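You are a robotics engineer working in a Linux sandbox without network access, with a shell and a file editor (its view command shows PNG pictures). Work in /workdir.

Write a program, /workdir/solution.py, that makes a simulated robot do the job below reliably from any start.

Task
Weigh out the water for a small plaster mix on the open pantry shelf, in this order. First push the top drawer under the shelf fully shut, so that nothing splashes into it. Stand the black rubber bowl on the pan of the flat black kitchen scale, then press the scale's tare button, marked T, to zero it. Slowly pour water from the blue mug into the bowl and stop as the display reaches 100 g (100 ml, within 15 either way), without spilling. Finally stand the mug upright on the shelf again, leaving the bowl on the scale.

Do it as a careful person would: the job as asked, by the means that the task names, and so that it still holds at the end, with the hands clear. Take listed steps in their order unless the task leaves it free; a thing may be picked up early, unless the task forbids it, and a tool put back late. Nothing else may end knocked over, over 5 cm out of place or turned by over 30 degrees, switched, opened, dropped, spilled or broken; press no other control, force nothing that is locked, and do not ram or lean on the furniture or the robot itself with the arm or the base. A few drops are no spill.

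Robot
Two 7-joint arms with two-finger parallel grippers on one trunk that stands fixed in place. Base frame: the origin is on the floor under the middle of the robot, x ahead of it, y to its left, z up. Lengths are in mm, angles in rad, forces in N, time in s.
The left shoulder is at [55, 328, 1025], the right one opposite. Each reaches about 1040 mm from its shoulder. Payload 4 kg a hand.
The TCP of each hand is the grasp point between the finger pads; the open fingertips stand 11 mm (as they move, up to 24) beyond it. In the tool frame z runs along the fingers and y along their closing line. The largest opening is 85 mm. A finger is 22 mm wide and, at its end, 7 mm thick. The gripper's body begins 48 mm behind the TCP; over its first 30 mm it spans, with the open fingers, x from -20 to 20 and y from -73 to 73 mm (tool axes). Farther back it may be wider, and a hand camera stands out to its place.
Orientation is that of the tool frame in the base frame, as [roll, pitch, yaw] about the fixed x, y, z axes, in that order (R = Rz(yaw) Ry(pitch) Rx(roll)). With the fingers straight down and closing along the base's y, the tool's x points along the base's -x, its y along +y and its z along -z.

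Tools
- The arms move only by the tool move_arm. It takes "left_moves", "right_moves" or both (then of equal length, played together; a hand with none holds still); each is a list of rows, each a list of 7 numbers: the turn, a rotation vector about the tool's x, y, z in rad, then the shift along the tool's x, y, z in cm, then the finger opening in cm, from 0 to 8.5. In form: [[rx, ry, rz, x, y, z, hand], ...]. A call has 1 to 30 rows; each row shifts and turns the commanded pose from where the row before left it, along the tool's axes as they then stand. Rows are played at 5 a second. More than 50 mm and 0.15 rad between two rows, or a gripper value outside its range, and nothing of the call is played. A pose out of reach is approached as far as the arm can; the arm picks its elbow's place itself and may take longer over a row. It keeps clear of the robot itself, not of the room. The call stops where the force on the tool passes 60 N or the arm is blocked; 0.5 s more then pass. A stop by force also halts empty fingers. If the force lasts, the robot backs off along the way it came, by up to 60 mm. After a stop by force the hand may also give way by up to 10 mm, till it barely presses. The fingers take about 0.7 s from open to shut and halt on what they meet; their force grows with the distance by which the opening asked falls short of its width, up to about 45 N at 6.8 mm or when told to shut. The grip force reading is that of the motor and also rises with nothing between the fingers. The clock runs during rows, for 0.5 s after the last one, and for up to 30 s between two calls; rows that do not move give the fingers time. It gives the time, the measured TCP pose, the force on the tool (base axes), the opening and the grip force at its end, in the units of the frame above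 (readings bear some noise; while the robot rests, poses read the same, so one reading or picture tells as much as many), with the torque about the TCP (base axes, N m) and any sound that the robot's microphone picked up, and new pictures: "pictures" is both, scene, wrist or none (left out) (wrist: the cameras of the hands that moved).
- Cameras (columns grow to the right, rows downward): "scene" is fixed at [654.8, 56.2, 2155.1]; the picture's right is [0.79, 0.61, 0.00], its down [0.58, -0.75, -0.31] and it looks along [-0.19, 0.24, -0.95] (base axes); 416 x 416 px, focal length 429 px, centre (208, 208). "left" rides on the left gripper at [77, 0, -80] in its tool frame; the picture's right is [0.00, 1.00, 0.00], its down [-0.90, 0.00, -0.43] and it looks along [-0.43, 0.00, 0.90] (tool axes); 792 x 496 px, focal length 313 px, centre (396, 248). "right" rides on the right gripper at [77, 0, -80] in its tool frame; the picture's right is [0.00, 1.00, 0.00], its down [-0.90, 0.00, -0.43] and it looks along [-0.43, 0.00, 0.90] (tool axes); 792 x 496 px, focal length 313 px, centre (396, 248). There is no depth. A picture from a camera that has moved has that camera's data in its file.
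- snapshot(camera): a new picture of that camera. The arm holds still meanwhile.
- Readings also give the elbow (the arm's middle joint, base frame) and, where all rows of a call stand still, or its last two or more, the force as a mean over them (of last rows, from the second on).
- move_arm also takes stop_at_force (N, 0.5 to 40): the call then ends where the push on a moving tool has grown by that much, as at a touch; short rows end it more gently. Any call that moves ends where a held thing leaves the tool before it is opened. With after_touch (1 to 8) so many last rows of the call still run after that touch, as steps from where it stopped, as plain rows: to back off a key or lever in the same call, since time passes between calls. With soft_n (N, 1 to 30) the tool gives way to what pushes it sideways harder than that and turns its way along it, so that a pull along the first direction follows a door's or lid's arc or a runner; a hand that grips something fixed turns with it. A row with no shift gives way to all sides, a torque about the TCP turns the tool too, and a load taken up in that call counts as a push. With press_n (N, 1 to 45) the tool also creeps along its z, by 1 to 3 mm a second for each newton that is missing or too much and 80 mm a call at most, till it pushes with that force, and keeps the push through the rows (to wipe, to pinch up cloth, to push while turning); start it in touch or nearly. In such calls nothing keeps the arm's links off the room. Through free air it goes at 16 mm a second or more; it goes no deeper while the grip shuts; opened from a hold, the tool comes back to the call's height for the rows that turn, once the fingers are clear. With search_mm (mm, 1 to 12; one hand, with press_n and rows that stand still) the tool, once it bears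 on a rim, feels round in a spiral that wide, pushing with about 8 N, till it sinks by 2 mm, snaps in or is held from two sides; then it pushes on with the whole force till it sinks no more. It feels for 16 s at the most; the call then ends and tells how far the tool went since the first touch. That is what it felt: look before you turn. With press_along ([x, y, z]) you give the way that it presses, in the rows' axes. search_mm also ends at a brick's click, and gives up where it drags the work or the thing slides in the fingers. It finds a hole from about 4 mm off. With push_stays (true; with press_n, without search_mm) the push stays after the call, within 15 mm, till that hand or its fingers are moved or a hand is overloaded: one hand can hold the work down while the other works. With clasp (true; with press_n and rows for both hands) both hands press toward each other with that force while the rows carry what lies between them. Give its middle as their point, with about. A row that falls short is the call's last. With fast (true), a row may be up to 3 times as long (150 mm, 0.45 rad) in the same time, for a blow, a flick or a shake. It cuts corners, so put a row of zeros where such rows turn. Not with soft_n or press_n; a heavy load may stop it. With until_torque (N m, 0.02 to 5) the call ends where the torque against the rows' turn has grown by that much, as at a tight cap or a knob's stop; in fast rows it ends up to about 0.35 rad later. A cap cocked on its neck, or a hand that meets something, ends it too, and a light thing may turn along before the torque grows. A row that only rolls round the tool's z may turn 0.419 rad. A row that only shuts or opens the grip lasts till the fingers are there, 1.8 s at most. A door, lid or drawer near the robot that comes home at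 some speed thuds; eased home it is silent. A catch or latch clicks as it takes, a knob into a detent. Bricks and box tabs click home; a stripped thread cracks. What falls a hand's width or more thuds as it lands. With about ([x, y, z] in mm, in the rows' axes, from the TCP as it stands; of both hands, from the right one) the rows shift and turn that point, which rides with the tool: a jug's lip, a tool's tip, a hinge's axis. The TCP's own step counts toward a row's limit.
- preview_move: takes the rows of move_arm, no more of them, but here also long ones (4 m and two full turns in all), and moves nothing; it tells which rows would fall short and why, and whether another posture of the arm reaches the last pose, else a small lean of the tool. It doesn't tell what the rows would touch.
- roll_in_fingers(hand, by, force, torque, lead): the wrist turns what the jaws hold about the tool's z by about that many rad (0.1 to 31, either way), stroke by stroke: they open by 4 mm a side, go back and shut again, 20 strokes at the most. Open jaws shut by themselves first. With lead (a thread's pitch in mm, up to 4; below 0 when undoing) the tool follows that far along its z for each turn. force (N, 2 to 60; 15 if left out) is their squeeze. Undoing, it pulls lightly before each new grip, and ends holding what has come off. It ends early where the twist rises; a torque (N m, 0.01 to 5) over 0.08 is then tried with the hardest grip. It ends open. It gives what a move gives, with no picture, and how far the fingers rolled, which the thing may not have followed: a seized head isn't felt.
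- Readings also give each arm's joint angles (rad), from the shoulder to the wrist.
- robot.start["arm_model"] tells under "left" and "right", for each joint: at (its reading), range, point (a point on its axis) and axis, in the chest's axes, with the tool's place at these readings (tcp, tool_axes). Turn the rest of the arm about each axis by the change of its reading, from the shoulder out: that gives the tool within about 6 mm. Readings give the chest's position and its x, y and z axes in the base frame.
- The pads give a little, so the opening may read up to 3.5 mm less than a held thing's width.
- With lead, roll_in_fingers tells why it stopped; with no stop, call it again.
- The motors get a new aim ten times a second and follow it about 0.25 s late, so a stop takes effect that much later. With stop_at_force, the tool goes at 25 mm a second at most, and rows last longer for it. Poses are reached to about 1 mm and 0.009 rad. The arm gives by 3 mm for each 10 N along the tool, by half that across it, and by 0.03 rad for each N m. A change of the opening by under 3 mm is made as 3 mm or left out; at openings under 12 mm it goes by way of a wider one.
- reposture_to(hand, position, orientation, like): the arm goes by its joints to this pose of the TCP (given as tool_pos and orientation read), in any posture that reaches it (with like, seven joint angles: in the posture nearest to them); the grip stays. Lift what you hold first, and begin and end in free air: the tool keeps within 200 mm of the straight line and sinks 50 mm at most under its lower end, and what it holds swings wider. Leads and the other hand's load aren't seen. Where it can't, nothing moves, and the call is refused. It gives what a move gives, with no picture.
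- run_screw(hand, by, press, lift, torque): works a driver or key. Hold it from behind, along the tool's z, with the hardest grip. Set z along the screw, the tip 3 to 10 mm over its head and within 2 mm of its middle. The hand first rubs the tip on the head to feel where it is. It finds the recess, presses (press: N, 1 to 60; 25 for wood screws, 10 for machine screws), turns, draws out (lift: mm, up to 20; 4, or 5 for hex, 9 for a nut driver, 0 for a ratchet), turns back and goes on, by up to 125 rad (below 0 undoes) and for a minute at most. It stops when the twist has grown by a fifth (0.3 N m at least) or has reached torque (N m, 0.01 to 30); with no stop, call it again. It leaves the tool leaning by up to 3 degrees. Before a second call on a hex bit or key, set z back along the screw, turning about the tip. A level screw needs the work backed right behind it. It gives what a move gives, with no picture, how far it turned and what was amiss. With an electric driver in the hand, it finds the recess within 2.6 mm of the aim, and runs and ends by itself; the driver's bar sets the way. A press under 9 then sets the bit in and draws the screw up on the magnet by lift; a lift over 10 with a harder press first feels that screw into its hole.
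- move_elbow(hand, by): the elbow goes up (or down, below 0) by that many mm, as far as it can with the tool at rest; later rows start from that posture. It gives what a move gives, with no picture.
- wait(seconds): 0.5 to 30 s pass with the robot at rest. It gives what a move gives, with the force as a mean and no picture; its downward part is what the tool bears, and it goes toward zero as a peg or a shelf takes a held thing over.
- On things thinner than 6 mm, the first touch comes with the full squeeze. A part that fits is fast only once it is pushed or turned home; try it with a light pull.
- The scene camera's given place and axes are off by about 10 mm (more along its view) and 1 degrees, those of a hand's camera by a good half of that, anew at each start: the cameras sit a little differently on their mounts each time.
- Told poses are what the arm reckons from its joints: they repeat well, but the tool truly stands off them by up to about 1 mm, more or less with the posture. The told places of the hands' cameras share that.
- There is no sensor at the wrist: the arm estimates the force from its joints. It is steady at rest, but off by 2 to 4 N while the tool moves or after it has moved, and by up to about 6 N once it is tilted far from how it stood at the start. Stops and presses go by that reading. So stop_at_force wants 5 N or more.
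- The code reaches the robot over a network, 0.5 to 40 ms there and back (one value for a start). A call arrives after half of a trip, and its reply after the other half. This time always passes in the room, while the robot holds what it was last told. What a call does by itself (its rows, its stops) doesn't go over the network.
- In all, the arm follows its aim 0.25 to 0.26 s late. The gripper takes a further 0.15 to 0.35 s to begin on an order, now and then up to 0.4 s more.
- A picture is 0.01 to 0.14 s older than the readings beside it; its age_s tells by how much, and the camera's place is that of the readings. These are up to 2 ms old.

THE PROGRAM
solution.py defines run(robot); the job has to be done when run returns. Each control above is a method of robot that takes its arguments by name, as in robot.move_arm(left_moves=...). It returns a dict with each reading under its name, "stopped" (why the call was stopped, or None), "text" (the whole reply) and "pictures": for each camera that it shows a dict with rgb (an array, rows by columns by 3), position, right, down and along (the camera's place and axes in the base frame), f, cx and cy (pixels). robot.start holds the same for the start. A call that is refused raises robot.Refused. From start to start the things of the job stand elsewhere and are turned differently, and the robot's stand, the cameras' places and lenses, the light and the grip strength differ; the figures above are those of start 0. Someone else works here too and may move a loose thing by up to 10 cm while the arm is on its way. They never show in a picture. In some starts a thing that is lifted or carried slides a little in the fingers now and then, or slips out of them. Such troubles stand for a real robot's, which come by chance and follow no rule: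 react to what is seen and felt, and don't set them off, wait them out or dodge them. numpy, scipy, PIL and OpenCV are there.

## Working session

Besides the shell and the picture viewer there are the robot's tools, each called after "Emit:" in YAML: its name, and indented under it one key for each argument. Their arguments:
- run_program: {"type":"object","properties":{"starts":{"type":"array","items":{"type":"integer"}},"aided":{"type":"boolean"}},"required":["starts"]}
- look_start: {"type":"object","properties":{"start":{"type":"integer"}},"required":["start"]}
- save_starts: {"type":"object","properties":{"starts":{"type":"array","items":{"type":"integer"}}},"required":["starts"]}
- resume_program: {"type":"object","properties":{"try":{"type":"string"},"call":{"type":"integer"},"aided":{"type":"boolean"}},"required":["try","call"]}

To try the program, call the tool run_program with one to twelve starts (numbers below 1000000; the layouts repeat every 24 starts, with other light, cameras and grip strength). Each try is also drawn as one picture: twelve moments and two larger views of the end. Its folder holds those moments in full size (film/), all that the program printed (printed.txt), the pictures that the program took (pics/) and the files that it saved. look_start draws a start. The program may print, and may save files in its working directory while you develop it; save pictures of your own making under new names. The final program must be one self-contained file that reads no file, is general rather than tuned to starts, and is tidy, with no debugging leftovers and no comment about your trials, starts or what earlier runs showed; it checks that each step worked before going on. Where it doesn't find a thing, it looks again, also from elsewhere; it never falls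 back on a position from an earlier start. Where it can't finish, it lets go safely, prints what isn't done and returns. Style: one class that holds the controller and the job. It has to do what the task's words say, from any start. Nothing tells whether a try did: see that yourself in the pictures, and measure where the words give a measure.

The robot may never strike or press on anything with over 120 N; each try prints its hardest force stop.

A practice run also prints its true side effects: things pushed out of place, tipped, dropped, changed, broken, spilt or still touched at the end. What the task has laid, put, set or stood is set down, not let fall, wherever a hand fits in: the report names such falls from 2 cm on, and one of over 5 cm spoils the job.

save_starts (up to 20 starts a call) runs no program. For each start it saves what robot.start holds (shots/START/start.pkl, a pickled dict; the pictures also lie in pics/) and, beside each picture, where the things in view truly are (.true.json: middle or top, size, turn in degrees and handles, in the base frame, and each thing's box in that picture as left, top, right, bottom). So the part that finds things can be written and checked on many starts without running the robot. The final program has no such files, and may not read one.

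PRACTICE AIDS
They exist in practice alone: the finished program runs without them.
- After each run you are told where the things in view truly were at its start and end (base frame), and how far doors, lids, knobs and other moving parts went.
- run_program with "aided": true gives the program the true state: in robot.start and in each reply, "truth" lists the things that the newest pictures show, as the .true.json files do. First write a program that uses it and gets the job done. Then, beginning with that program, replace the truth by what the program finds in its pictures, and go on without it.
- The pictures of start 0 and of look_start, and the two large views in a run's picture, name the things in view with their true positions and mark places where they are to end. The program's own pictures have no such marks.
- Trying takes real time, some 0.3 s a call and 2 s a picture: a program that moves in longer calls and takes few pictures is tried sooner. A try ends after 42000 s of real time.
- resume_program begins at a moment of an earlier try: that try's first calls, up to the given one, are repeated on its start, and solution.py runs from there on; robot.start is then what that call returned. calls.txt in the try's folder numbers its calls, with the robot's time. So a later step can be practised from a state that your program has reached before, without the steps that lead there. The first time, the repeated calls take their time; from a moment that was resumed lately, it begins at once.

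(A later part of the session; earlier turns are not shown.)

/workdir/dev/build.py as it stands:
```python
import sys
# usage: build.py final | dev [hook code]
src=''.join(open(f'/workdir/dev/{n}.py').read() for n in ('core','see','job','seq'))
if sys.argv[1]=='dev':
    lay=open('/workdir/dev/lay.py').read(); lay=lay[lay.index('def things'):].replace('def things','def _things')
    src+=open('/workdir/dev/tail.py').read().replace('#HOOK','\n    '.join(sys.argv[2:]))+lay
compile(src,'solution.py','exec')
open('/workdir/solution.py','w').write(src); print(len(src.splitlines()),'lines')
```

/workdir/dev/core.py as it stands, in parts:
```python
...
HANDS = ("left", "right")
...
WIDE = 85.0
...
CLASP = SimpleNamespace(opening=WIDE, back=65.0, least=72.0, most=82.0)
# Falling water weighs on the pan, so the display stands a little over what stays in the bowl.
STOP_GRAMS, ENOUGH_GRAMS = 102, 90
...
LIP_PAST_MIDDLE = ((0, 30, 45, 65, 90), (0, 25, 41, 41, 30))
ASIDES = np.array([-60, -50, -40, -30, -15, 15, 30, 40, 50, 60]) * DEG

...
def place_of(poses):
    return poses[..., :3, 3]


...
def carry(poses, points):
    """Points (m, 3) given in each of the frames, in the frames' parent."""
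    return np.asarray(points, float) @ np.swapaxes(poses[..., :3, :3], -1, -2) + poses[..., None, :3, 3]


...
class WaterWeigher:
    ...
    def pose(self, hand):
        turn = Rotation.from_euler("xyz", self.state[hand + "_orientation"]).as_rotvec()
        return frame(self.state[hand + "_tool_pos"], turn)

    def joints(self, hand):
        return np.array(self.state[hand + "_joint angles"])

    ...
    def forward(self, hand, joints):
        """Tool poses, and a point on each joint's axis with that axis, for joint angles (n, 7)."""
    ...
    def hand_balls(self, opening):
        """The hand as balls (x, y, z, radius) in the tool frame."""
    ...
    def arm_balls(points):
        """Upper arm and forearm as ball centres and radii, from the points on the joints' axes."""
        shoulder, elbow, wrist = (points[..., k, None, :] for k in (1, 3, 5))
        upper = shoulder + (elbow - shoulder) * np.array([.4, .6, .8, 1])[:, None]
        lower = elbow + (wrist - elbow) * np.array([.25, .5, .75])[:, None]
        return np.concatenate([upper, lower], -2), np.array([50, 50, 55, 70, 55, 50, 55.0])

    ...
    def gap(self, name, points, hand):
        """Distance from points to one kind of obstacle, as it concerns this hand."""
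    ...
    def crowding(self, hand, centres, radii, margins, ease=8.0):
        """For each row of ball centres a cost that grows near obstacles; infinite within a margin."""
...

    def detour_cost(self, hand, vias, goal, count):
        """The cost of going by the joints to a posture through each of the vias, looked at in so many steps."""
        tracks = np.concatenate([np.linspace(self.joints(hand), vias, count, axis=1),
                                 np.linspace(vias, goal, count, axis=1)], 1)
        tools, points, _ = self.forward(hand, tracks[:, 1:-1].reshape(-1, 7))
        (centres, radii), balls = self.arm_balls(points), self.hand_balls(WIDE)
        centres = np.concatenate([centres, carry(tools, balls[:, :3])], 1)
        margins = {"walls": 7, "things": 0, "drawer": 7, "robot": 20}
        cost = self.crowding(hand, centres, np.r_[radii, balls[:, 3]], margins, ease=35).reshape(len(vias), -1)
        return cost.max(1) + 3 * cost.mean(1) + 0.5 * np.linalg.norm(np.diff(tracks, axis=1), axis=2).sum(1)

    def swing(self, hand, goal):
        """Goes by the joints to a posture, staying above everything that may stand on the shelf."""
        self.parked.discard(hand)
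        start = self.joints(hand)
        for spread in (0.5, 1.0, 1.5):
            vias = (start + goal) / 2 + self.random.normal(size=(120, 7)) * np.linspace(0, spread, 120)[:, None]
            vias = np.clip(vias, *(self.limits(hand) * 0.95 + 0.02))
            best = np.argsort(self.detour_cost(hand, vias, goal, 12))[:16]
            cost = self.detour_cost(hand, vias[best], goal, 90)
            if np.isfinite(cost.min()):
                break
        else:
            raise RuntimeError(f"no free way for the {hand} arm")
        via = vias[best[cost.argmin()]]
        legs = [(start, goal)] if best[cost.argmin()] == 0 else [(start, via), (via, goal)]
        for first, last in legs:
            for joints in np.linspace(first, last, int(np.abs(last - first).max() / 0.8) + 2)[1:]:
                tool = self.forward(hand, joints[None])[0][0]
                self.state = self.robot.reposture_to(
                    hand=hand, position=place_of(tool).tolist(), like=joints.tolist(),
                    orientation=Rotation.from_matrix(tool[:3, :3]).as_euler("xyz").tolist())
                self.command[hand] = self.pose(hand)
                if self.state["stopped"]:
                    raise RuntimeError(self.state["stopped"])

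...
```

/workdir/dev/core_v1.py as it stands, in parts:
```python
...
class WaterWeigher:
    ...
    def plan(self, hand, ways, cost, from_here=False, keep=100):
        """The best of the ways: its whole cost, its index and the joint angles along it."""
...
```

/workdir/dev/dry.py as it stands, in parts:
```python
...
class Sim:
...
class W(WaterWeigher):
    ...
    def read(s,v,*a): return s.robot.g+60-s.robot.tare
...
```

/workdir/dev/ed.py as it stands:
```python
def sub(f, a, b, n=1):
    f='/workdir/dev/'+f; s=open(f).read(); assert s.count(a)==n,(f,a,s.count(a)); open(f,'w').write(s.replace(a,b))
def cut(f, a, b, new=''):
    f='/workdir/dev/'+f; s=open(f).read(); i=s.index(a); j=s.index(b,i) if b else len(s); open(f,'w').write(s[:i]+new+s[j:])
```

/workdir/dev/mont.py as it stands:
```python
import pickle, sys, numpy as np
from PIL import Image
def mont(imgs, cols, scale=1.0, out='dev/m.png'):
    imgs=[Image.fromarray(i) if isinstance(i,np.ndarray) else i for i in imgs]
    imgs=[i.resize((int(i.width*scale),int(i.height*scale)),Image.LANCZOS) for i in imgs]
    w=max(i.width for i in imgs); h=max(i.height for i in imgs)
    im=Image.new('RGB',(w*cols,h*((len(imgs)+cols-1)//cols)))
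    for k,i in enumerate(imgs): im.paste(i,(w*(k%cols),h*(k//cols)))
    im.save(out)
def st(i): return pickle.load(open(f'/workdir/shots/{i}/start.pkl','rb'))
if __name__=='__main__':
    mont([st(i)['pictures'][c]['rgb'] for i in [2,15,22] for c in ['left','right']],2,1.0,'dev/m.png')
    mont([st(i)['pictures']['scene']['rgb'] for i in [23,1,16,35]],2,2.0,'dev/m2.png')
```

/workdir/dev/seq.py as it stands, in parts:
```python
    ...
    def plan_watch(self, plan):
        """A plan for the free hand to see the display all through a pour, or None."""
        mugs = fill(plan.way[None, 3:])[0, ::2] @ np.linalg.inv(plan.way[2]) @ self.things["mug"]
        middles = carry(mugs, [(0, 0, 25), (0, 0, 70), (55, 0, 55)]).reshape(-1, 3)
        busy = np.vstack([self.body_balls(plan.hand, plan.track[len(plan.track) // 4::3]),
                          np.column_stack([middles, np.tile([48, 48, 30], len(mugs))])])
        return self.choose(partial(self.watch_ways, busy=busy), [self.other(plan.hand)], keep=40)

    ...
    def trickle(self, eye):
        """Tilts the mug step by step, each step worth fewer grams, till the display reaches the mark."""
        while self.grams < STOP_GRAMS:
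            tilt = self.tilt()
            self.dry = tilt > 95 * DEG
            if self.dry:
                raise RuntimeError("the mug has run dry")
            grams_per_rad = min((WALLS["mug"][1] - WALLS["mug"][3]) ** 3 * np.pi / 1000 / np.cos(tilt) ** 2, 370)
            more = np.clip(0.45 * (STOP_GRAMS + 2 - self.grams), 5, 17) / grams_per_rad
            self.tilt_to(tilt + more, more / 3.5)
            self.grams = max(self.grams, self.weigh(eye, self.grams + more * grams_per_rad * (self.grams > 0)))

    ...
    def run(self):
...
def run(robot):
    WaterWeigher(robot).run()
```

View /workdir/dev/m.png

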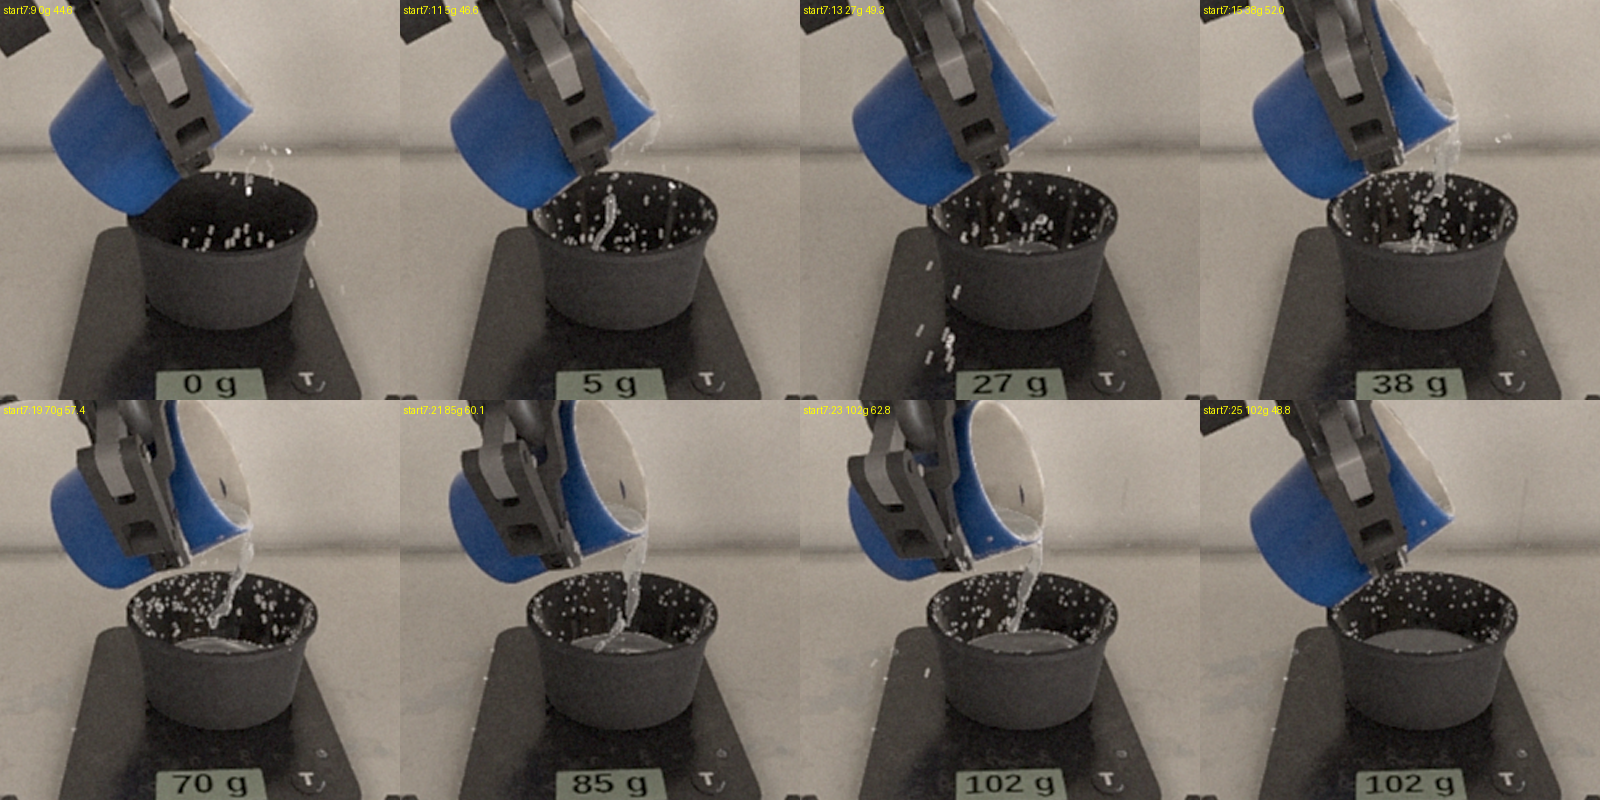

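```bash
cd /workdir; cat > /tmp/e.py <<'EOF'
exec(open('/workdir/dev/ed.py').read())
EOF
cat dev/ed.py dev/dryall.sh; cat dev/dry.py
```

```text
def sub(f, a, b, n=1):
    f='/workdir/dev/'+f; s=open(f).read(); assert s.count(a)==n,(f,a,s.count(a)); open(f,'w').write(s.replace(a,b))
def cut(f, a, b, new=''):
    f='/workdir/dev/'+f; s=open(f).read(); i=s.index(a); j=s.index(b,i) if b else len(s); open(f,'w').write(s[:i]+new+s[j:])
cd /workdir; (timeout 570 python3 dev/dry.py $1 0 1 2 3 4 5 6 7 8 9 10 11 > /tmp/a.txt 2>&1 &  timeout 570 python3 dev/dry.py $1 12 13 14 15 16 17 18 19 20 21 22 23 > /tmp/b.txt 2>&1; wait); cat /tmp/a.txt /tmp/b.txt | grep -v "display last" | uniq -c | sed 's/draw.*tare:[lr][0-9.]*//; s/^ *1 //' | tr '\n' ' ' | sed 's/=====/\n/g' | cut -c1-330
# kinematic dry run with true poses: dry.py [-v] [-m] starts
exec(open('/workdir/dev/v0.py').read())
V='-v' in sys.argv; MOVE='-m' in sys.argv; FAR='-f' in sys.argv
class Refused(Exception): pass
class Sim:
    Refused=Refused
    def __init__(s,i):
        s.start=pickle.load(open(f'/workdir/shots/{i}/start.pkl','rb')); s.st=dict(s.start); s.T=lay.things(lay.truth(i),frame); s.held=None; s.g=0; s.tare=0; s.calls=0; s.minw=999; s.minr=999
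        s.k=WaterWeigher(s); s.cmd={h:s.k.pose(h) for h in HANDS}; s.k.things=s.T; s.k.wall_doubt=0; s.k.rail=-325
        s.onset=np.random.default_rng(i).uniform(30,62)
        s.moved=not MOVE; s.rng=np.random.default_rng(i+int(time.time()))
    def put(s,h,T,q):
        s.st=dict(s.st); s.st[h+'_tool_pos']=T[:3,3]; s.st[h+'_orientation']=Rotation.from_matrix(T[:3,:3]).as_euler('xyz'); s.st[h+'_joint angles']=q; s.cmd[h]=T; s.k.state=s.st
        if s.held and s.held[0]==h: s.T[s.held[1]]=T@s.held[2]
        c,r=s.k.arm_balls(s.k.forward(h,np.array(q)[None])[1]); b=s.k.hand_balls(s.st[h+'_grip_width']); c=np.vstack([c[0],carry(T,b[:,:3])]); r=np.r_[r,b[:,3]]
        s.minw=min(s.minw,(s.k.gap('walls',np.float32(c),h)-r).min()); g=(s.k.gap('robot',np.float32(c),h)-r).min()
        if g<min(s.minr,10):
            import inspect; s.where=h+str([f.function for f in inspect.stack()][2:7])
        s.minr=min(s.minr,g)
    def reposture_to(s,hand,position,orientation,like):
        s.calls+=1; s.put(hand,frame(position,Rotation.from_euler('xyz',orientation).as_rotvec()),like); s.st.update(stopped=None,text='',time=s.st['time']+2.5); return s.st
    def wait(s,seconds): s.st=dict(s.st); s.st['time']+=seconds; return s.st
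    def move_arm(s,left_moves=None,right_moves=None,stop_at_force=None):
        s.calls+=1; h='left' if left_moves else 'right'; rows=np.array(left_moves or right_moves); stop=None; text=''
        assert len(rows)<=30 and np.linalg.norm(rows[:,:3],axis=1).max()<=.15 and np.linalg.norm(rows[:,3:6],axis=1).max()<=5
        for r in rows:
            T=s.cmd[h]@frame(r[3:6]*10,r[:3]); q,miss,_=s.k.solve(h,np.array(s.st[h+'_joint angles'])[None],T[None],4)
            if miss[0]>8: text='out of reach'; break
            s.put(h,T,q[0]); s.st['time']+=.2
            if stop_at_force:
                tip=carry(T,[(x,y,s.k.fingertip(0)) for x in(-10,10) for y in (-6,6)]); l=carry(np.linalg.inv(s.T['bay']),tip)
                if l[:,2].max()<-40 and l[:,1].max()>RAIL_SHUT: stop=text='click'; s.k.rail=RAIL_SHUT
                if s.held and s.T[s.held[1]][2,3]<s.k.settled(s.held[1],s.T[s.held[1]][None])[0][2,3]+1: stop=text='touch'
                if not s.held and s.st[h+'_grip_width']==0 and np.abs(tip-carry(s.T['scale'],[BUTTON])).max(1).min()<9 and tip[:,2].min()<1054: stop=text='click'; s.tare=60
                if stop: break
        w=rows[-1,6]*10
        if w>0: s.held=None if s.held and s.held[0]==h else s.held
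        elif not s.held and s.st[h+'_grip_width']>0:
            for n,rad,wd in (('mug',0,78.4),('mug',37.5,3.),('bowl',57,5.6)):
                l=carry(np.linalg.inv(s.T[n]),[place_of(s.cmd[h])])[0]
                if abs(np.hypot(*l[:2])-rad)<8 and l[2]<90: s.held=(h,n,np.linalg.inv(s.cmd[h])@s.T[n],wd)
        s.st=dict(s.st); s.st[h+'_grip_width']=s.held[3] if s.held and s.held[0]==h else w
        tilt=np.degrees(np.arccos(min(1,s.T['mug'][2,2]))); s.g=max(s.g,int((tilt-s.onset)*5.5))
        s.st.update(stopped=stop,text=text); s.st['time']+=.5; return s.st
class W(WaterWeigher):
    def view(s,c,p): return SimpleNamespace(camera=c)
    def look(s,c,settle=True): return SimpleNamespace(camera=c)
    def calibrate(s,v): pass
    def remount(s,*a): pass
    def find_bay(s,v): return s.robot.T['bay']@(frame(np.r_[s.random.normal(size=2)*12,0]) if 'bay' not in s.things else np.eye(4))
    def bound_drawer(s,v): s.rail=max(s.rail,-340)
    def locate(s,v,n,*a):
        r=s.robot
        if not r.moved and s.tared and v.camera!='scene' and n=='mug' and s.step=='pour':
            r.moved=True
            for _ in range(100):
                a=r.rng.uniform(0,7); T=frame(r.rng.uniform(40,100)*np.array([np.cos(a),np.sin(a),0]))@r.T['mug']; l=carry(np.linalg.inv(r.T['bay']),[place_of(T)])[0]
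                if -444<l[0] and -200<l[1]<180 and s.gap('scale',np.float32(carry(T,[(0,0,5),(60,0,5)])),'left').min()>55: r.T['mug']=T; s.log.append(f'moved {l[:2].round()}'); break
        s.things[n]=s.settled(n,r.T[n][None])[0] if not (s.load and s.load.name==n) else r.T[n]; return True
    def nudge(s,v,m,*a): return m
    def align(s,v,n,p,*a,**k): return p,1
    def read(s,v,*a): return s.robot.g+60-s.robot.tare
    depth=0
    def choose(s,f,*a,**k):
        n=getattr(f,'func',f).__name__[:4]+('P' if getattr(f,'keywords',{}).get('grip') is PINCH else '')
        if n not in('look','park','watc'): s.step=n
        t=time.time(); s.depth+=1; p=super().choose(f,*a,**k); s.depth-=1
        if not s.depth and n not in ('park','look'): s.log.append(f"{n}:"+(f'{p.hand[0]}{p.cost:.1f}' if p else 'NONE')+(f'({time.time()-t:.0f}s)' if time.time()-t>4 else ''))
        return p
for i in [int(a) for a in sys.argv[1:] if a[0]!='-']:
    r=Sim(i); w=W(r); w.log=[]; t0=time.time(); print('=====',i); w.run()
    print(' '.join(w.log),f"| setbacks {w.setbacks} calls {r.calls} t {r.st['time']:.0f} wall {r.minw:.0f} robot {r.minr:.0f} cpu {time.time()-t0:.0f}",r.__dict__.get('where',''),flush=True)
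```

```bash
cd /workdir; cat > /tmp/e.py <<'EOF'
exec(open('/workdir/dev/ed.py').read())
cut('core.py','# Falling water weighs','ASIDES =','''TARGET_GRAMS, STOP_GRAMS, ENOUGH_GRAMS = 100, 97, 90
ROUNDS = 16
# How far the mug's lip stands past the bowl's middle, by degrees of tilt; slow water curls back under it.
LIP_PAST_MIDDLE = ((0, 30, 45, 55, 65, 90), (0, 22, 36, 36, 32, 22))
DEEPEST_DIP = 30.0
''')
sub('job.py','DIP_IN','DEEPEST_DIP')
sub('seq.py','np.clip(0.45 * (STOP_GRAMS + 2 - self.grams), 5, 17)','np.clip(0.6 * (TARGET_GRAMS - self.grams), 6, 17)')
EOF
python3 /tmp/e.py; python3 dev/build.py final; sh dev/dryall.sh
```

```text
1377 lines

 0  pour:l6.6(6s) pour:l6.4(5s) watc:r3.7 carr:l6.1 | setbacks 0 calls 123 t 241 wall 79 robot 69 cpu 19  
 1  pour:l11.8 pour:l11.4 watc:r3.9 carr:l5.1 | setbacks 0 calls 124 t 241 wall 83 robot 88 cpu 9  
 2  pour:l7.3 pour:l6.7 watc:r3.8 carr:l6.2 | setbacks 0 calls 126 t 244 wall 16 robot 84 cpu 12  
 3  pour:l7.1 pour:l6.4 watc:r3.7 carr:l5.1 | setbacks 0 calls 124 t 248 wall 37 robot 61 cpu 11  
 4      13 setback: no free way for the left arm  pour:r13.0 pour:r12.7 watc:l6.9 carr:NONE | setbacks 13 calls 148 t 253 wall 45 robot 8 cpu 16 left['play', 'go', 'back_off', 'withdraw', 'attempt'] 
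 5  pour:l8.4 pour:l8.2 watc:r4.6 carr:l7.0 | setbacks 0 calls 131 t 256 wall 12 robot 47 cpu 10  
 6  pour:l11.9 pour:l11.6 watc:r4.6 carr:l7.7 | setbacks 0 calls 129 t 252 wall 61 robot 51 cpu 8  
 7  pour:l7.4 pour:l7.2 watc:r3.7 carr:l4.7 | setbacks 0 calls 125 t 244 wall 33 robot 55 cpu 10  
 8  pour:l14.2 pour:l14.0 watc:r3.9 carr:l5.3 | setbacks 0 calls 128 t 251 wall 59 robot 74 cpu 8  
 9  pour:r9.8 pour:r9.6 watc:l5.2 carr:r9.8 | setbacks 0 calls 136 t 263 wall 50 robot 21 cpu 10  
 10  pour:NONE mug_:l7.2 mug_:l7.3 pour:l12.1 pour:l11.4 watc:r4.0 carr:l6.9 | setbacks 0 calls 159 t 305 wall 25 robot 74 cpu 11  
 11  pour:l14.2 pour:l14.0 watc:r3.9 carr:l6.5 | setbacks 0 calls 125 t 250 wall 62 robot 55 cpu 8  
 12  pour:l11.6 pour:l10.6 watc:r4.2 carr:l8.2 | setbacks 0 calls 126 t 248 wall 34 robot 71 cpu 9  
 13  pour:l6.4 pour:l5.9 watc:r4.2 carr:l6.2 | setbacks 0 calls 132 t 256 wall 55 robot 32 cpu 14  
 14  pour:l8.6 pour:l8.2 watc:r3.8 carr:l6.6 | setbacks 0 calls 134 t 255 wall 60 robot 58 cpu 9  
 15  pour:r11.2 pour:r11.1 watc:l7.0 carr:r7.3 | setbacks 0 calls 120 t 227 wall 87 robot 56 cpu 9  
 16  pour:r11.2 pour:r10.4 watc:l5.2 carr:r7.5 | setbacks 0 calls 136 t 266 wall 50 robot 69 cpu 9  
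 17  pour:l8.0 pour:l7.7 watc:r3.7 carr:l5.2 | setbacks 0 calls 134 t 262 wall 65 robot 70 cpu 12  
 18  pour:l11.6 pour:l11.4 watc:r4.0 carr:l7.1 | setbacks 0 calls 123 t 240 wall 19 robot 50 cpu 10  
 19  pour:l11.5 pour:l11.1 watc:r4.2 carr:l7.0 | setbacks 0 calls 131 t 258 wall 50 robot 67 cpu 9  
 20  pour:l12.5 pour:l12.1 watc:r4.9 carr:l9.1 | setbacks 0 calls 123 t 241 wall 52 robot 105 cpu 8  
 21  pour:l11.4 pour:l11.1 watc:r4.0 carr:l7.8 | setbacks 0 calls 126 t 243 wall 50 robot 71 cpu 9  
 22  pour:l7.7 pour:l7.3 watc:r4.0 carr:l5.0 | setbacks 0 calls 123 t 240 wall 84 robot 70 cpu 12  
 23  pour:l6.2 pour:l5.9 watc:r3.7 carr:l6.3 | setbacks 0 calls 121 t 240 wall 95 robot 69 cpu 13  
```

```bash
cd /workdir; cat dev/v0.py; cat > /tmp/d4.py <<'EOF'
import sys
sys.argv=['x']
exec(open('/workdir/dev/dry.py').read())
r=Sim(4); w=W(r); w.log=[]
def st(tag):
    out=[]
    for h in HANDS:
        c,rr=w.arm_balls(w.forward(h,w.joints(h)[None])[1]); b=w.hand_balls(WIDE)
        ga=(w.gap('robot',np.float32(c[0]),h)-rr); gh=(w.gap('robot',np.float32(carry(w.pose(h),b[:,:3])),h)-b[:,3])
        out.append(f'{h} arm {ga.min():.0f}@{ga.argmin()} hand {gh.min():.0f}@{gh.argmin()} {place_of(w.pose(h)).round()}')
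    print(tag,*out)
for n in ('back_off','take','put_back','bring_over','trickle','park'):
    def mk(n,f):
        def g(*a,**k):
            st('> '+n+str([x for x in a if isinstance(x,str)])); x=f(*a,**k); st('< '+n); return x
        return g
    setattr(w,n,mk(n,getattr(w,n)))
ROUNDS=6
w.run(); print(w.log)
EOF
python3 /tmp/d4.py | tail -32
```

```text
import sys,time,pickle,json; sys.path.insert(0,'/workdir/dev')
import lay
from mont import mont
exec(''.join(open(f'/workdir/dev/{n}.py').read() for n in ('core','see','job','seq')))
np.set_printoptions(precision=1, suppress=True, linewidth=200)
class Fake:
    def __init__(s,i): s.start=pickle.load(open(f'/workdir/shots/{i}/start.pkl','rb'))
def draw(w,view,rgb,items,z=2,mask=None):
    im=np.array(rgb)
    if mask: im=np.where(np.isnan(w.feature(view,mask))[...,None],im*0.6+(60,0,0),im).astype(np.uint8)
    im=cv2.resize(im,None,fx=z,fy=z,interpolation=cv2.INTER_CUBIC)
    for name,pose in items:
        m,n,s,_=w.trace(view,name,pose[None])
        for p,q in zip(m[0],n[0]):
            if np.isfinite(p).all() and np.isfinite(q).all() and np.abs(p).max()<5000:
                p=(p+.5)*z-.5; cv2.line(im,tuple(np.int32(p*16)),tuple(np.int32((p+q*4)*16)),(255,255,0),1,cv2.LINE_AA,4)
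    return im
def err(a,b):
    d=np.linalg.inv(a)@b; return np.r_[d[:3,3],np.degrees(turn_of(d))]
def oldpic(f):
    j=json.load(open(f[:-4]+'.json')); j['rgb']=cv2.imread(f)[...,::-1].copy(); return j
def oldview(w,f,width=85.2):
    p=oldpic(f); cam=f.split('_')[-1][:-4]; w.state=dict(w.state)
    if cam!='scene':
        axes=np.transpose([p['right'],p['down'],p['along']]); T=frame(p['position'],Rotation.from_matrix(axes).as_rotvec())@np.linalg.inv(CAMERA)
        w.state[cam+'_tool_pos']=T[:3,3]; w.state[cam+'_orientation']=Rotation.from_matrix(T[:3,:3]).as_euler('xyz'); w.state[cam+'_grip_width']=width
    v=w.view(cam,p)
    if cam!='scene': v.robot=[b for b in v.robot if len(b)>1]
    return v,p['rgb']
def pads(w,v):
    hand=v.camera; tool=v.told@np.linalg.inv(CAMERA); w.mount[hand]=np.eye(4)
    P=v.told@frame(np.column_stack(choices(np.arange(-12,13,1.5),np.arange(-12,13,1.5),np.arange(-20,21,2.5))))@np.linalg.inv(CAMERA)
    p,s=w.search(v,'pads',P)
    p,q=w.align(v,'pads',p,(4,4,6,.005,.005,.005),pivot=p@CAMERA,reach=1.6)
    w.mount[hand]=np.linalg.inv(v.told)@tool@np.linalg.inv(p)@v.told
    return s,q,tool
> back_off['right'] left arm 126@3 hand 389@48 [ 352.  625. 1330.] right arm 240@3 hand 434@48 [ 597. -178. 1178.]
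< back_off left arm 126@3 hand 389@48 [ 352.  625. 1330.] right arm 240@3 hand 434@48 [ 597. -178. 1178.]
> park['right'] left arm 126@3 hand 389@48 [ 352.  625. 1330.] right arm 240@3 hand 434@48 [ 597. -178. 1178.]
< park left arm 126@3 hand 389@48 [ 352.  625. 1330.] right arm 151@3 hand 396@48 [ 362. -628. 1330.]
> take['mug'] left arm 126@3 hand 389@48 [ 352.  625. 1330.] right arm 159@3 hand 389@48 [ 657.  136. 1146.]
< take left arm 126@3 hand 389@48 [ 352.  625. 1330.] right arm 189@3 hand 412@48 [ 702.  157. 1104.]
> bring_over[] left arm 306@3 hand 18@2 [ 454.  110. 1229.] right arm 24@6 hand 14@47 [ 702.  157. 1104.]
< bring_over left arm 306@3 hand 204@2 [ 454.  110. 1229.] right arm 220@3 hand 203@32 [ 693. -101. 1206.]
> trickle['left'] left arm 306@3 hand 210@2 [ 454.  110. 1229.] right arm 228@3 hand 210@32 [ 699.  -98. 1192.]
< trickle left arm 306@3 hand 242@2 [ 454.  110. 1229.] right arm 214@3 hand 238@48 [ 731. -110. 1173.]
> put_back[] left arm 306@3 hand 245@2 [ 454.  110. 1229.] right arm 239@5 hand 245@39 [ 730. -109. 1186.]
< put_back left arm 306@3 hand 18@2 [ 454.  110. 1229.] right arm 24@6 hand 14@47 [ 702.  157. 1104.]
> back_off['left'] left arm 306@3 hand 18@2 [ 454.  110. 1229.] right arm 24@6 hand 14@47 [ 702.  157. 1104.]
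< back_off left arm 306@3 hand 18@2 [ 454.  110. 1229.] right arm 24@6 hand 14@47 [ 702.  157. 1104.]
> back_off['right'] left arm 306@3 hand 18@2 [ 454.  110. 1229.] right arm 24@6 hand 14@47 [ 702.  157. 1104.]
< back_off left arm 306@3 hand 8@2 [ 454.  110. 1229.] right arm 113@6 hand 13@32 [ 626.  121. 1178.]
> park['left'] left arm 306@3 hand 8@2 [ 454.  110. 1229.] right arm 113@6 hand 13@32 [ 626.  121. 1178.]
setback: no free way for the left arm
> back_off['left'] left arm 306@3 hand 8@2 [ 454.  110. 1229.] right arm 113@6 hand 13@32 [ 626.  121. 1178.]
< back_off left arm 306@3 hand 8@2 [ 454.  110. 1229.] right arm 113@6 hand 13@32 [ 626.  121. 1178.]
> back_off['right'] left arm 306@3 hand 8@2 [ 454.  110. 1229.] right arm 113@6 hand 13@32 [ 626.  121. 1178.]
< back_off left arm 306@3 hand 8@2 [ 454.  110. 1229.] right arm 113@6 hand 13@32 [ 626.  121. 1178.]
> park['left'] left arm 306@3 hand 8@2 [ 454.  110. 1229.] right arm 113@6 hand 13@32 [ 626.  121. 1178.]
setback: no free way for the left arm
> back_off['left'] left arm 306@3 hand 8@2 [ 454.  110. 1229.] right arm 113@6 hand 13@32 [ 626.  121. 1178.]
< back_off left arm 306@3 hand 8@2 [ 454.  110. 1229.] right arm 113@6 hand 13@32 [ 626.  121. 1178.]
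> back_off['right'] left arm 306@3 hand 8@2 [ 454.  110. 1229.] right arm 113@6 hand 13@32 [ 626.  121. 1178.]
< back_off left arm 306@3 hand 8@2 [ 454.  110. 1229.] right arm 113@6 hand 13@32 [ 626.  121. 1178.]
> park['left'] left arm 306@3 hand 8@2 [ 454.  110. 1229.] right arm 113@6 hand 13@32 [ 626.  121. 1178.]
setback: no free way for the left arm
the display last showed 99 g
['draw:r1.0', 'bowl:r2.0', 'bowl:r1.6', 'tare:r1.0', 'tare:r0.9', 'pour:r13.0', 'pour:r12.7', 'watc:l6.9', 'carr:NONE']
```

```bash
cd /workdir; cat > /tmp/e.py <<'EOF'
exec(open('/workdir/dev/ed.py').read())
cut('core.py','    def detour_cost','    def swing','''    def detour_cost(self, hand, vias, goal, count):
        """The cost of going by the joints to a posture through each of the vias, looked at in so many steps.

        Where the way begins or ends within a margin, that margin is narrowed to suit.
        """
        tracks = np.concatenate([np.linspace(self.joints(hand), vias, count, axis=1),
                                 np.linspace(vias, goal, count, axis=1)], 1)
        tools, points, _ = self.forward(hand, tracks.reshape(-1, 7))
        (centres, radii), balls = self.arm_balls(points), self.hand_balls(WIDE)
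        centres = np.float32(np.concatenate([centres, carry(tools, balls[:, :3])], 1))
        radii = np.r_[radii, balls[:, 3]]
        margins = {name: min(margin, (self.gap(name, centres[[0, -1]], hand) - radii).min() - 1)
                   for name, margin in {"walls": 7, "things": 0, "drawer": 7, "robot": 20}.items()}
        cost = self.crowding(hand, centres, radii, margins, ease=35).reshape(len(vias), -1)
        return cost.max(1) + 3 * cost.mean(1) + 0.5 * np.linalg.norm(np.diff(tracks, axis=1), axis=2).sum(1)

''')
sub('seq.py','plan.track[len(plan.track) // 4::3]','plan.track[::3]')
EOF
python3 /tmp/e.py; python3 dev/build.py final; sh dev/dryall.sh
```

```text
1382 lines

 0  pour:l6.6(5s) pour:l6.4(5s) watc:r3.7 carr:l6.1 | setbacks 0 calls 123 t 241 wall 79 robot 69 cpu 17  
 1  pour:l11.8 pour:l11.4 watc:r3.9 carr:l5.1 | setbacks 0 calls 125 t 244 wall 83 robot 101 cpu 8  
 2  pour:l7.3 pour:l6.7 watc:r3.8 carr:l6.2 | setbacks 0 calls 126 t 244 wall 16 robot 84 cpu 11  
 3  pour:l7.1 pour:l6.4 watc:r3.7 carr:l5.1 | setbacks 0 calls 124 t 248 wall 37 robot 61 cpu 11  
 4  pour:r13.0 pour:r12.7 watc:l9.7 carr:r5.4 | setbacks 0 calls 132 t 253 wall 45 robot 60 cpu 10  
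 5  pour:l8.4 pour:l8.2 watc:r4.5 carr:l7.0 | setbacks 0 calls 131 t 256 wall 12 robot 47 cpu 11  
 6  pour:l11.9 pour:l11.6 watc:r4.6 carr:l7.7 | setbacks 0 calls 129 t 252 wall 61 robot 51 cpu 8  
 7  pour:l7.4 pour:l7.2 watc:r3.7 carr:l4.7 | setbacks 0 calls 123 t 239 wall 33 robot 62 cpu 10  
 8  pour:l14.2 pour:l14.0 watc:r4.1 carr:l5.3 | setbacks 0 calls 128 t 251 wall 19 robot 80 cpu 8  
 9  pour:r9.8 pour:r9.6 watc:l5.6 carr:r7.3 | setbacks 0 calls 135 t 261 wall 57 robot 78 cpu 11  
 10  pour:NONE mug_:l7.2 mug_:l7.3 pour:l12.1 pour:l11.4 watc:r4.0 carr:l6.9 | setbacks 0 calls 159 t 305 wall 25 robot 74 cpu 12  
 11  pour:l14.2 pour:l14.0 watc:r4.0 carr:l6.5 | setbacks 0 calls 126 t 253 wall 51 robot 58 cpu 8  
 12  pour:l11.6 pour:l10.6 watc:r4.1 carr:l8.2 | setbacks 0 calls 125 t 246 wall 34 robot 71 cpu 8  
 13  pour:l6.4 pour:l5.9 watc:r4.2 carr:l6.2 | setbacks 0 calls 132 t 256 wall 55 robot 32 cpu 13  
 14  pour:l8.6 pour:l8.2 watc:r3.9 carr:l6.6 | setbacks 0 calls 134 t 255 wall 60 robot 78 cpu 10  
 15  pour:r11.2 pour:r11.1 watc:l7.2 carr:r7.3 | setbacks 0 calls 121 t 230 wall 87 robot 56 cpu 9  
 16  pour:r11.2 pour:r10.4 watc:l5.6 carr:r7.6 | setbacks 0 calls 133 t 259 wall 50 robot 69 cpu 9  
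 17  pour:l8.0 pour:l7.7 watc:r3.7 carr:l5.2 | setbacks 0 calls 134 t 262 wall 65 robot 70 cpu 12  
 18  pour:l11.6 pour:l11.4 watc:r4.0 carr:l7.1 | setbacks 0 calls 122 t 238 wall 19 robot 50 cpu 10  
 19  pour:l11.5 pour:l11.1 watc:r4.2 carr:l7.0 | setbacks 0 calls 130 t 255 wall 48 robot 69 cpu 9  
 20  pour:l12.5 pour:l12.1 watc:r5.0 carr:l9.1 | setbacks 0 calls 123 t 241 wall 52 robot 105 cpu 8  
 21  pour:l11.4 pour:l11.1 watc:r4.2 carr:l7.8 | setbacks 0 calls 125 t 240 wall 50 robot 71 cpu 9  
 22  pour:l7.7 pour:l7.3 watc:r4.0 carr:l5.0 | setbacks 0 calls 123 t 240 wall 84 robot 70 cpu 12  
 23  pour:l6.2 pour:l5.9 watc:r3.7 carr:l6.3 | setbacks 0 calls 122 t 242 wall 95 robot 69 cpu 15  
```

```bash
cd /workdir; python3 dev/build.py dev; cat dev/summ.py
```

```text
1478 lines
import pickle, json, numpy as np, glob, os
from PIL import Image
np.set_printoptions(precision=0, suppress=True, linewidth=200)
N=sorted(int(x) for x in os.listdir('shots'))
for b in range(0,24,12):
    im=Image.new('RGB',(416*4,416*3))
    for j in range(12):
        im.paste(Image.fromarray(pickle.load(open(f'shots/{b+j}/start.pkl','rb'))['pictures']['scene']['rgb']),(416*(j%4),416*(j//4)))
    im.save(f'dev/scenes{b}.png')
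for i in N[9:]:
    s=pickle.load(open(f'shots/{i}/start.pkl','rb'))
    t={}
    for c in ['scene','left','right']:
        t.update({x['name']:x for x in json.load(open(f'shots/{i}/pics/000_{c}.true.json'))['things']})
    if 'pantry shelf' not in t:
        print(i,t); continue
    sh=t['pantry shelf']; a=np.radians(sh['yaw']); U=np.array([np.cos(a),np.sin(a)]); V=np.array([-U[1],U[0]]); c=np.array(sh['top'][:2])
    loc=lambda p: np.array([(np.array(p[:2])-c)@U,(np.array(p[:2])-c)@V])
    d=t.get('top pantry drawer',{})
    print(i,'shelf',sh['top'],sh['yaw'],'drawer',d.get('now'),loc(d['handles'][0]) if d else '','cam',np.array(s['pictures']['scene']['position']),'robot',loc([0,0]),np.array(s['left_tool_pos']),np.array(s['right_tool_pos']))
    for n in ['rubber bowl','mug','kitchen scale']:
        if n in t: print('    ',n,t[n]['centre'],'loc',loc(t[n]['centre']),t[n].get('size'),(t[n].get('yaw',0)-sh['yaw']+180)%360-180)
    o=[n for n in t if n not in ['rubber bowl','mug','kitchen scale','pantry shelf','top pantry drawer','kitchen scale pan','kitchen scale tare button']]
    if o: print(o)
```

Emit:
run_program:
  starts: [25,28,29,30,33,34,36,39,40,41,44,46]
  aided: true

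```text
start 25: the program ran to its end; ended at 354 s after 226 calls; force stops 0; side effects: none; picture: runs/023_start25/film.png
truly, at the start (base frame, mm): top pantry drawer middle [868.0, 65.0, 805.0], slid to 100.0 (shut 0.0, open 430.0); rubber bowl middle [750.0, -289.0, 1064.0], turned 15.0 degrees; kitchen scale pan top [878.0, -13.0, 1052.0], turned -90.0 degrees; mug middle [763.0, 302.0, 1081.0], turned 2.0 degrees; pantry shelf top [946.0, 79.0, 1034.0], turned -90.0 degrees
truly, at the end (base frame, mm): top pantry drawer middle [968.0, 65.0, 805.0], slid to -0.0 (shut 0.0, open 430.0); rubber bowl middle [888.0, -15.0, 1082.0], turned 23.0 degrees; kitchen scale pan top [878.0, -13.0, 1052.0], turned -90.0 degrees; kitchen scale tare button middle [774.0, -68.0, 1053.0], slid to -0.0 (shut 0.0, open 2.0); mug middle [766.0, 300.0, 1081.0], turned 2.0 degrees; pantry shelf top [946.0, 79.0, 1034.0], turned -90.0 degrees
truly, parts that move: top pantry drawer slides from 0 (shut) to 430 (open) mm: 100 at the start, -0 to 100 on the way, -0 at the end; kitchen scale tare button slides from 0 (shut) to 2 (open) mm: -0 at the start, -0 to -0 on the way, -0 at the end
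(47.6))
[ 1815|272.3]   v44 READ 12 (0.92,) tilt 50.5
[ 1844|272.3]   v45 gauge 0.4 [ 0.3 -0.2 -0.4] [-0.  0. -0.] w 76.8 (array([-1.6, -1.9,  0.6]), 49, np.float64(50.2))
[ 2091|274.2]   v46 READ 33 (0.94,) tilt 53.2
[ 2123|274.2]   v47 gauge 0.36 [-0.3  0.1  0.5] [-0. -0. -0.] w 76.8 (array([-2.2, -1.9,  0.8]), 52, np.float64(53.2))
[ 2368|276.1]   v48 READ 47 (0.93,) tilt 55.8
[ 2404|276.1]   v49 gauge 0.34 [ 0.4 -0.3  0.1] [0. 0. 0.] w 76.8 (array([-1.6, -2.1,  0.4]), 55, np.float64(55.7))
[ 2632|277.8]   v50 READ 57 (0.94,) tilt 58.4
[ 2677|277.8]   v51 gauge 0.38 [-0.   1.8 -0.6] [ 0.  0. -0.] w 76.8 (array([-1.7, -2. ,  0.5]), 58, np.float64(58.5))
[ 2928|279.8]   v52 READ 77 (0.93,) tilt 61.1
[ 2974|279.8]   v53 gauge 0.38 [-0.  -2.5  0.3] [-0.  0. -0.] w 76.8 (array([-1.5, -2.3,  0.5]), 60, np.float64(61.2))
[ 3221|281.7]   v54 READ 91 (0.95,) tilt 63.2
[ 3251|281.7]   v55 gauge 0.36 [-0.2  0.9  0.3] [ 0. -0.  0.] w 76.8 (array([-2.3, -2.3,  0.5]), 62, np.float64(63.1))
[ 3460|283.3]   v56 READ 98 (0.93,) tilt 64.1
[ 3487|283.3]   v57 gauge 0.4 [-0.   0.3  0. ] [ 0. -0. -0.] w 76.8 (array([-1.8, -2.4,  0.4]), 63, np.float64(64.1))
[ 3857|288.4]   v58 READ 92 (0.93,) tilt 50.1
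[ 3861|288.4]   v59 gauge 0.4 [ 1.6 -0.9 -0.1] [-0.4 -0.9 -0. ] w 76.8 (array([-0.9, -2.5,  0.4]), 49, np.float64(49.8))
[ 3861|288.4] == put_back
[ 3980|295.6]   v60 gauge 0.4 [ 0.2 -0.1 -0. ] [-0. -0. -0.] w 76.8 (array([-0.5, -2. ,  1.3]), 1, np.float64(0.3))
[ 3994|298.8]   v61 gauge 0.41 [-0.2 -0.2  0.3] [-0.  0. -0.] w 76.8 (array([-0.6, -2.2,  1.6]), 1, np.float64(0.4))
[ 4006|301.2]   v62 gauge 0.4 [-0.4  0.5  0.6] [-0. -0.  0.] w 76.8 (array([-1.2, -1.9,  0.9]), 1, np.float64(0.4))
[ 4023|305.1]   v63 gauge 0.4 [ 1.  0. -1.] [0. 0. 0.] w 76.8 (array([-0.2, -1.7,  0.2]), 1, np.float64(0.3))
[ 4034|308.0]   feel left 6 True [-209.  -211.8   51.6] to go 30.9 F [1.8, 2.9, -3.3] []
[ 4090|330.2] == survey
[ 4093|330.2]   v64 scene mug True (0.58, 0.57) q0.51 [-210.9 -214.8    0. ] err [1.6 0.  0. ] -2.2deg
[ 4094|330.2]   v64 scene scale True (0.98, 0.98) q0.89 [ 97.2 -97.4   0. ] err [-2.   2.6  0. ] 1.7deg
[ 4094|330.2]   v64 scene bowl False (0.34, 0.33) qNone  
[ 4094|330.2] PLAN lookout_ways left 0.8 [-150.  -373.9  292.1] veer 9 dip 33 []
[ 4124|342.3] PLAN lookout_ways right 1.0 [  75.  -373.9  292.1] veer -34 dip 33 []
[ 4155|354.3]   v65 left bowl True (0.52, 0.41) q0.52 [102. -71.  18.] err [1.  0.9 0. ]
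the display last showed 92 g
[ 4155|354.3] END setbacks 1

start 28: the program ran to its end; ended at 405 s after 266 calls; force stops 0; side effects: none; picture: runs/023_start28/film.png
truly, at the start (base frame, mm): top pantry drawer middle [718.0, 65.0, 805.0], slid to 100.0 (shut 0.0, open 430.0); rubber bowl middle [775.0, -295.0, 1064.0], turned -156.0 degrees; kitchen scale pan top [728.0, -115.0, 1052.0], turned -90.0 degrees; kitchen scale tare button middle [624.0, -170.0, 1053.0], slid to -0.0 (shut 0.0, open 2.0); mug middle [683.0, 153.0, 1081.0], turned -168.0 degrees; pantry shelf top [796.0, 79.0, 1034.0], turned -90.0 degrees; kitchen scale middle [710.0, -115.0, 1043.0], turned -90.0 degrees
truly, at the end (base frame, mm): top pantry drawer middle [818.0, 65.0, 805.0], slid to -0.0 (shut 0.0, open 430.0); rubber bowl middle [728.0, -114.0, 1082.0], turned -126.0 degrees; kitchen scale pan top [728.0, -115.0, 1052.0], turned -90.0 degrees; kitchen scale tare button middle [624.0, -170.0, 1053.0], slid to -0.0 (shut 0.0, open 2.0); mug middle [689.0, 154.0, 1081.0], turned -168.0 degrees; pantry shelf top [796.0, 79.0, 1034.0], turned -90.0 degrees
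truly, parts that move: top pantry drawer slides from 0 (shut) to 430 (open) mm: 100 at the start, -0 to 100 on the way, -0 at the end; kitchen scale tare button slides from 0 (shut) to 2 (open) mm: -0 at the start, -0 to 1.4 on the way, -0 at the end
 4319|287.1]   feel right 6 True [-85.  -98.5  72. ] to go 35.0 F [1.0, -1.8, 0.6] []
[ 4364|306.1] == survey
[ 4366|306.1]   v67 scene mug True (0.5, 0.5) q0.55 [-84.8 -99.2   0. ] err [ 1.7 -4.7  0. ] 2.4deg
[ 4366|306.1]   v67 scene scale True (0.98, 0.98) q0.65 [187.8 -93.2   0. ] err [ 1.3 -1.1  0. ] -1.5deg
[ 4366|306.1]   v67 scene bowl False (0.35, 0.31) qNone  
[ 4367|306.1] PLAN lookout_ways left 0.5 [-150.  -373.9  292.1] veer 16 dip 32 []
[ 4388|317.6] PLAN lookout_ways right 0.9 [ 143.2 -374.8  292.1] veer -20 dip 32 []
[ 4410|328.9]   v68 left bowl True (0.49, 0.45) q0.52 [184.3 -74.6  18. ] err [-1.2 -0.5  0. ]
[ 4410|328.9] == pour
[ 4411|328.9] PLAN watch_ways left 8.1 [  12.5 -401.2  194.8] veer 0 dip 20 []
[ 4411|328.9] PLAN pour_ways right 13.3 [-84.8 -99.2  70. ] veer -6 dip 40 [40, 18]
[ 4434|341.7]   v70 right mug True (0.72, 0.71) q0.79 [-80.9 -92.6   0. ] err [0.1 0.4 0. ] -1.3deg
[ 4435|341.7]   bay 0.27 err [1.  7.6 0. ] 0.1deg
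[ 4435|341.7] PLAN watch_ways left 9.9 [ -73.7 -377.5  130.3] veer -27 dip 24 []
[ 4435|341.7] PLAN pour_ways right 13.7 [-80.9 -92.6  70. ] veer -12 dip 40 [40, 3]
[ 4443|346.3]   feel right 12 False [ -60.2 -137.3  112. ] to go 0.6 F [0.1, -2.2, 0.4] []
[ 4447|347.3]   v71 right mug True (0.81, 0.81) q0.74 [-81.2 -92.7   0. ] err [-0.3  0.3  0. ] 1.9deg
[ 4447|347.3]   bay 0.18 err [1.  7.6 0. ] 0.1deg
[ 4454|351.7]   feel right 10 False [-81.3 -92.4  69.5] to go 0.6 F [0.8, -1.1, 2.0] []
[ 4459|353.3]   grip right 78.7 34.6
[ 4459|353.3] PLAN watch_ways left 9.9 [ -73.7 -377.5  130.3] veer -27 dip 24 []
[ 4483|362.2]   v72 left scale True (0.72, 0.73) q0.43 [190.2 -92.3   0. ] err [-1.8 -1.5  0. ] -0.2deg
[ 4483|362.2]   bay 0.24 err [1.  7.6 0. ] 0.1deg
[ 4483|362.2]   v72 READ 99 (0.9,) tilt 0.0
[ 4483|362.2] == put_back
[ 4491|366.0]   feel right 6 True [-81.6 -92.4  69.6] to go 29.6 F [0.4, -1.1, -0.6] []
[ 4517|382.9] == survey
[ 4519|382.9]   v73 scene mug True (0.49, 0.49) q0.62 [-81.5 -92.6   0. ] err [-0.5  0.4  0. ] 1.8deg
[ 4519|382.9]   v73 scene scale True (0.96, 0.96) q0.71 [190.2 -92.3   0. ] err [-1.8 -1.5  0. ] -0.2deg
[ 4520|382.9]   v73 scene bowl False (0.36, 0.29) qNone  
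[ 4520|382.9] PLAN lookout_ways left 0.3 [ -75.  -373.9  292.1] veer 25 dip 32 []
[ 4541|393.4] PLAN lookout_ways right 0.8 [ 143.2 -374.8  292.1] veer -20 dip 32 []
[ 4563|405.2]   v74 left bowl True (0.51, 0.43) q0.52 [190.  -72.8  18. ] err [-1.  0.  0.]
the display last showed 99 g
[ 4563|405.2] END setbacks 1

start 29: the program ran to its end; ended at 344 s after 214 calls; force stops 0; side effects: none; picture: runs/023_start29/film.png
truly, at the start (base frame, mm): top pantry drawer middle [718.0, 15.0, 805.0], slid to 100.0 (shut 0.0, open 430.0); rubber bowl middle [784.0, -47.0, 1064.0], turned -169.0 degrees; kitchen scale pan top [728.0, 149.0, 1052.0], turned -90.0 degrees; mug middle [791.0, 441.0, 1081.0], turned -50.0 degrees; pantry shelf top [796.0, 29.0, 1034.0], turned -90.0 degrees; kitchen scale middle [710.0, 149.0, 1043.0], turned -90.0 degrees
truly, at the end (base frame, mm): top pantry drawer middle [818.0, 15.0, 805.0], slid to -0.0 (shut 0.0, open 430.0); rubber bowl middle [725.0, 147.0, 1082.0], turned -156.0 degrees; kitchen scale pan top [728.0, 149.0, 1052.0], turned -90.0 degrees; kitchen scale tare button middle [624.0, 94.0, 1053.0], slid to -0.0 (shut 0.0, open 2.0); mug middle [785.0, 440.0, 1081.0], turned -51.0 degrees; pantry shelf top [796.0, 29.0, 1034.0], turned -90.0 degrees
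truly, parts that move: top pantry drawer slides from 0 (shut) to 430 (open) mm: 100 at the start, -0 to 100 on the way, -0 at the end; kitchen scale tare button slides from 0 (shut) to 2 (open) mm: -0 at the start, -0 to 2 on the way, -0 at the end
array([4.2, 0.1, 0.8]), 48, np.float64(42.8))
[ 1888|247.0]   v41 READ 26 (0.92,) tilt 46.4
[ 1917|247.0]   v42 gauge 0.33 [-0.2  0.3 -0.4] [ 0. -0.  0.] w 78.0 (array([3.5, 0.5, 0.6]), 51, np.float64(46.3))
[ 2169|248.8]   v43 READ 44 (0.96,) tilt 49.6
[ 2203|248.8]   v44 gauge 0.36 [-0.1 -0.5  1.1] [-0.  0.  0.] w 78.0 (array([4.4, 0.9, 1.1]), 55, np.float64(49.6))
[ 2466|250.7]   v45 READ 61 (0.95,) tilt 52.4
[ 2498|250.7]   v46 gauge 0.33 [ 0.3  0.3 -0.6] [-0.  0. -0.] w 78.0 (array([4.1, 1.1, 0.4]), 57, np.float64(52.5))
[ 2734|252.4]   v47 READ 74 (0.93,) tilt 55.0
[ 2773|252.4]   v48 gauge 0.33 [0.2 1.5 0.7] [-0.  0. -0.] w 78.0 (array([4.3, 1.9, 0.6]), 60, np.float64(55.0))
[ 3014|254.2]   v49 READ 90 (0.91,) tilt 57.4
[ 3058|254.2]   v50 gauge 0.36 [-0.2 -1.3 -0.7] [-0.  0.  0.] w 78.0 (array([4.2, 1.8, 0.2]), 62, np.float64(57.3))
[ 3290|256.0]   v51 READ 99 (0.92,) tilt 58.4
[ 3321|256.0]   v52 gauge 0.29 [0.  0.3 0.2] [-0.  0.  0.] w 78.0 (array([3.8, 2.4, 0.2]), 63, np.float64(58.2))
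[ 3812|263.5]   v53 READ 94 (0.93,) tilt 44.4
[ 3815|263.5]   v54 gauge 0.33 [-0.1 -0.7  0.2] [-0.  0.  0.] w 78.0 (array([4.3, 0.3, 1.5]), 49, np.float64(44.5))
[ 3815|263.5] == put_back
[ 4058|271.9]   v55 gauge 0.36 [0.5 0.2 0.1] [ 0. -0. -0.] w 78.0 (array([ 2.6, -1.4,  3.4]), 6, np.float64(0.1))
[ 4152|276.5]   v56 gauge 0.33 [0.2 0.3 0.9] [-0.  0.  0.] w 78.0 (array([ 3. , -0.5,  3.7]), 6, np.float64(0.2))
[ 4166|279.1]   v57 gauge 0.33 [0.1 0.  0.2] [-0.  0.  0.] w 78.0 (array([ 3.5, -0.8,  4.7]), 6, np.float64(0.2))
[ 4233|282.7]   v58 gauge 0.36 [-0.5 -0.5 -1.1] [0. 0. 0.] w 78.0 (array([2.9, 0.2, 3.2]), 6, np.float64(0.1))
[ 4242|285.5]   feel left 6 True [-424.9  -17.3   54.1] to go 35.4 F [1.2, 2.7, 1.0] []
[ 4246|286.6]   feel left 6 True [-424.9  -17.4   54.1] to go 35.4 F [2.0, 1.9, 1.9] []
[ 4309|315.0] == survey
[ 4311|315.0]   v59 scene mug True (0.59, 0.59) q0.49 [-424.7  -15.7    0. ] err [-2.1  7.9  0. ] -1.1deg
[ 4311|315.0]   v59 scene scale True (0.93, 0.93) q0.78 [-115.4  -90.5    0. ] err [ 2. -1.  0.] -0.9deg
[ 4312|315.0]   v59 scene bowl False (0.29, 0.1) qNone  
[ 4312|315.0] PLAN lookout_ways left 0.4 [ -75.  -373.9  292.1] veer 32 dip 32 []
[ 4343|329.4] PLAN lookout_ways right 0.5 [ 150.  -373.9  292.1] veer -29 dip 32 []
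[ 4373|344.0]   v60 left bowl False (0.58, 0.4) qNone  
[ 4373|344.0]   v61 right bowl True (0.58, 0.41) q0.65 [-114.7  -76.9   18. ] err [ 0.7 -2.4  0. ]
the display last showed 94 g
[ 4373|344.0] END setbacks 0

start 30: the program ran to its end; ended at 312 s after 201 calls; force stops 0; side effects: none; picture: runs/023_start30/film.png
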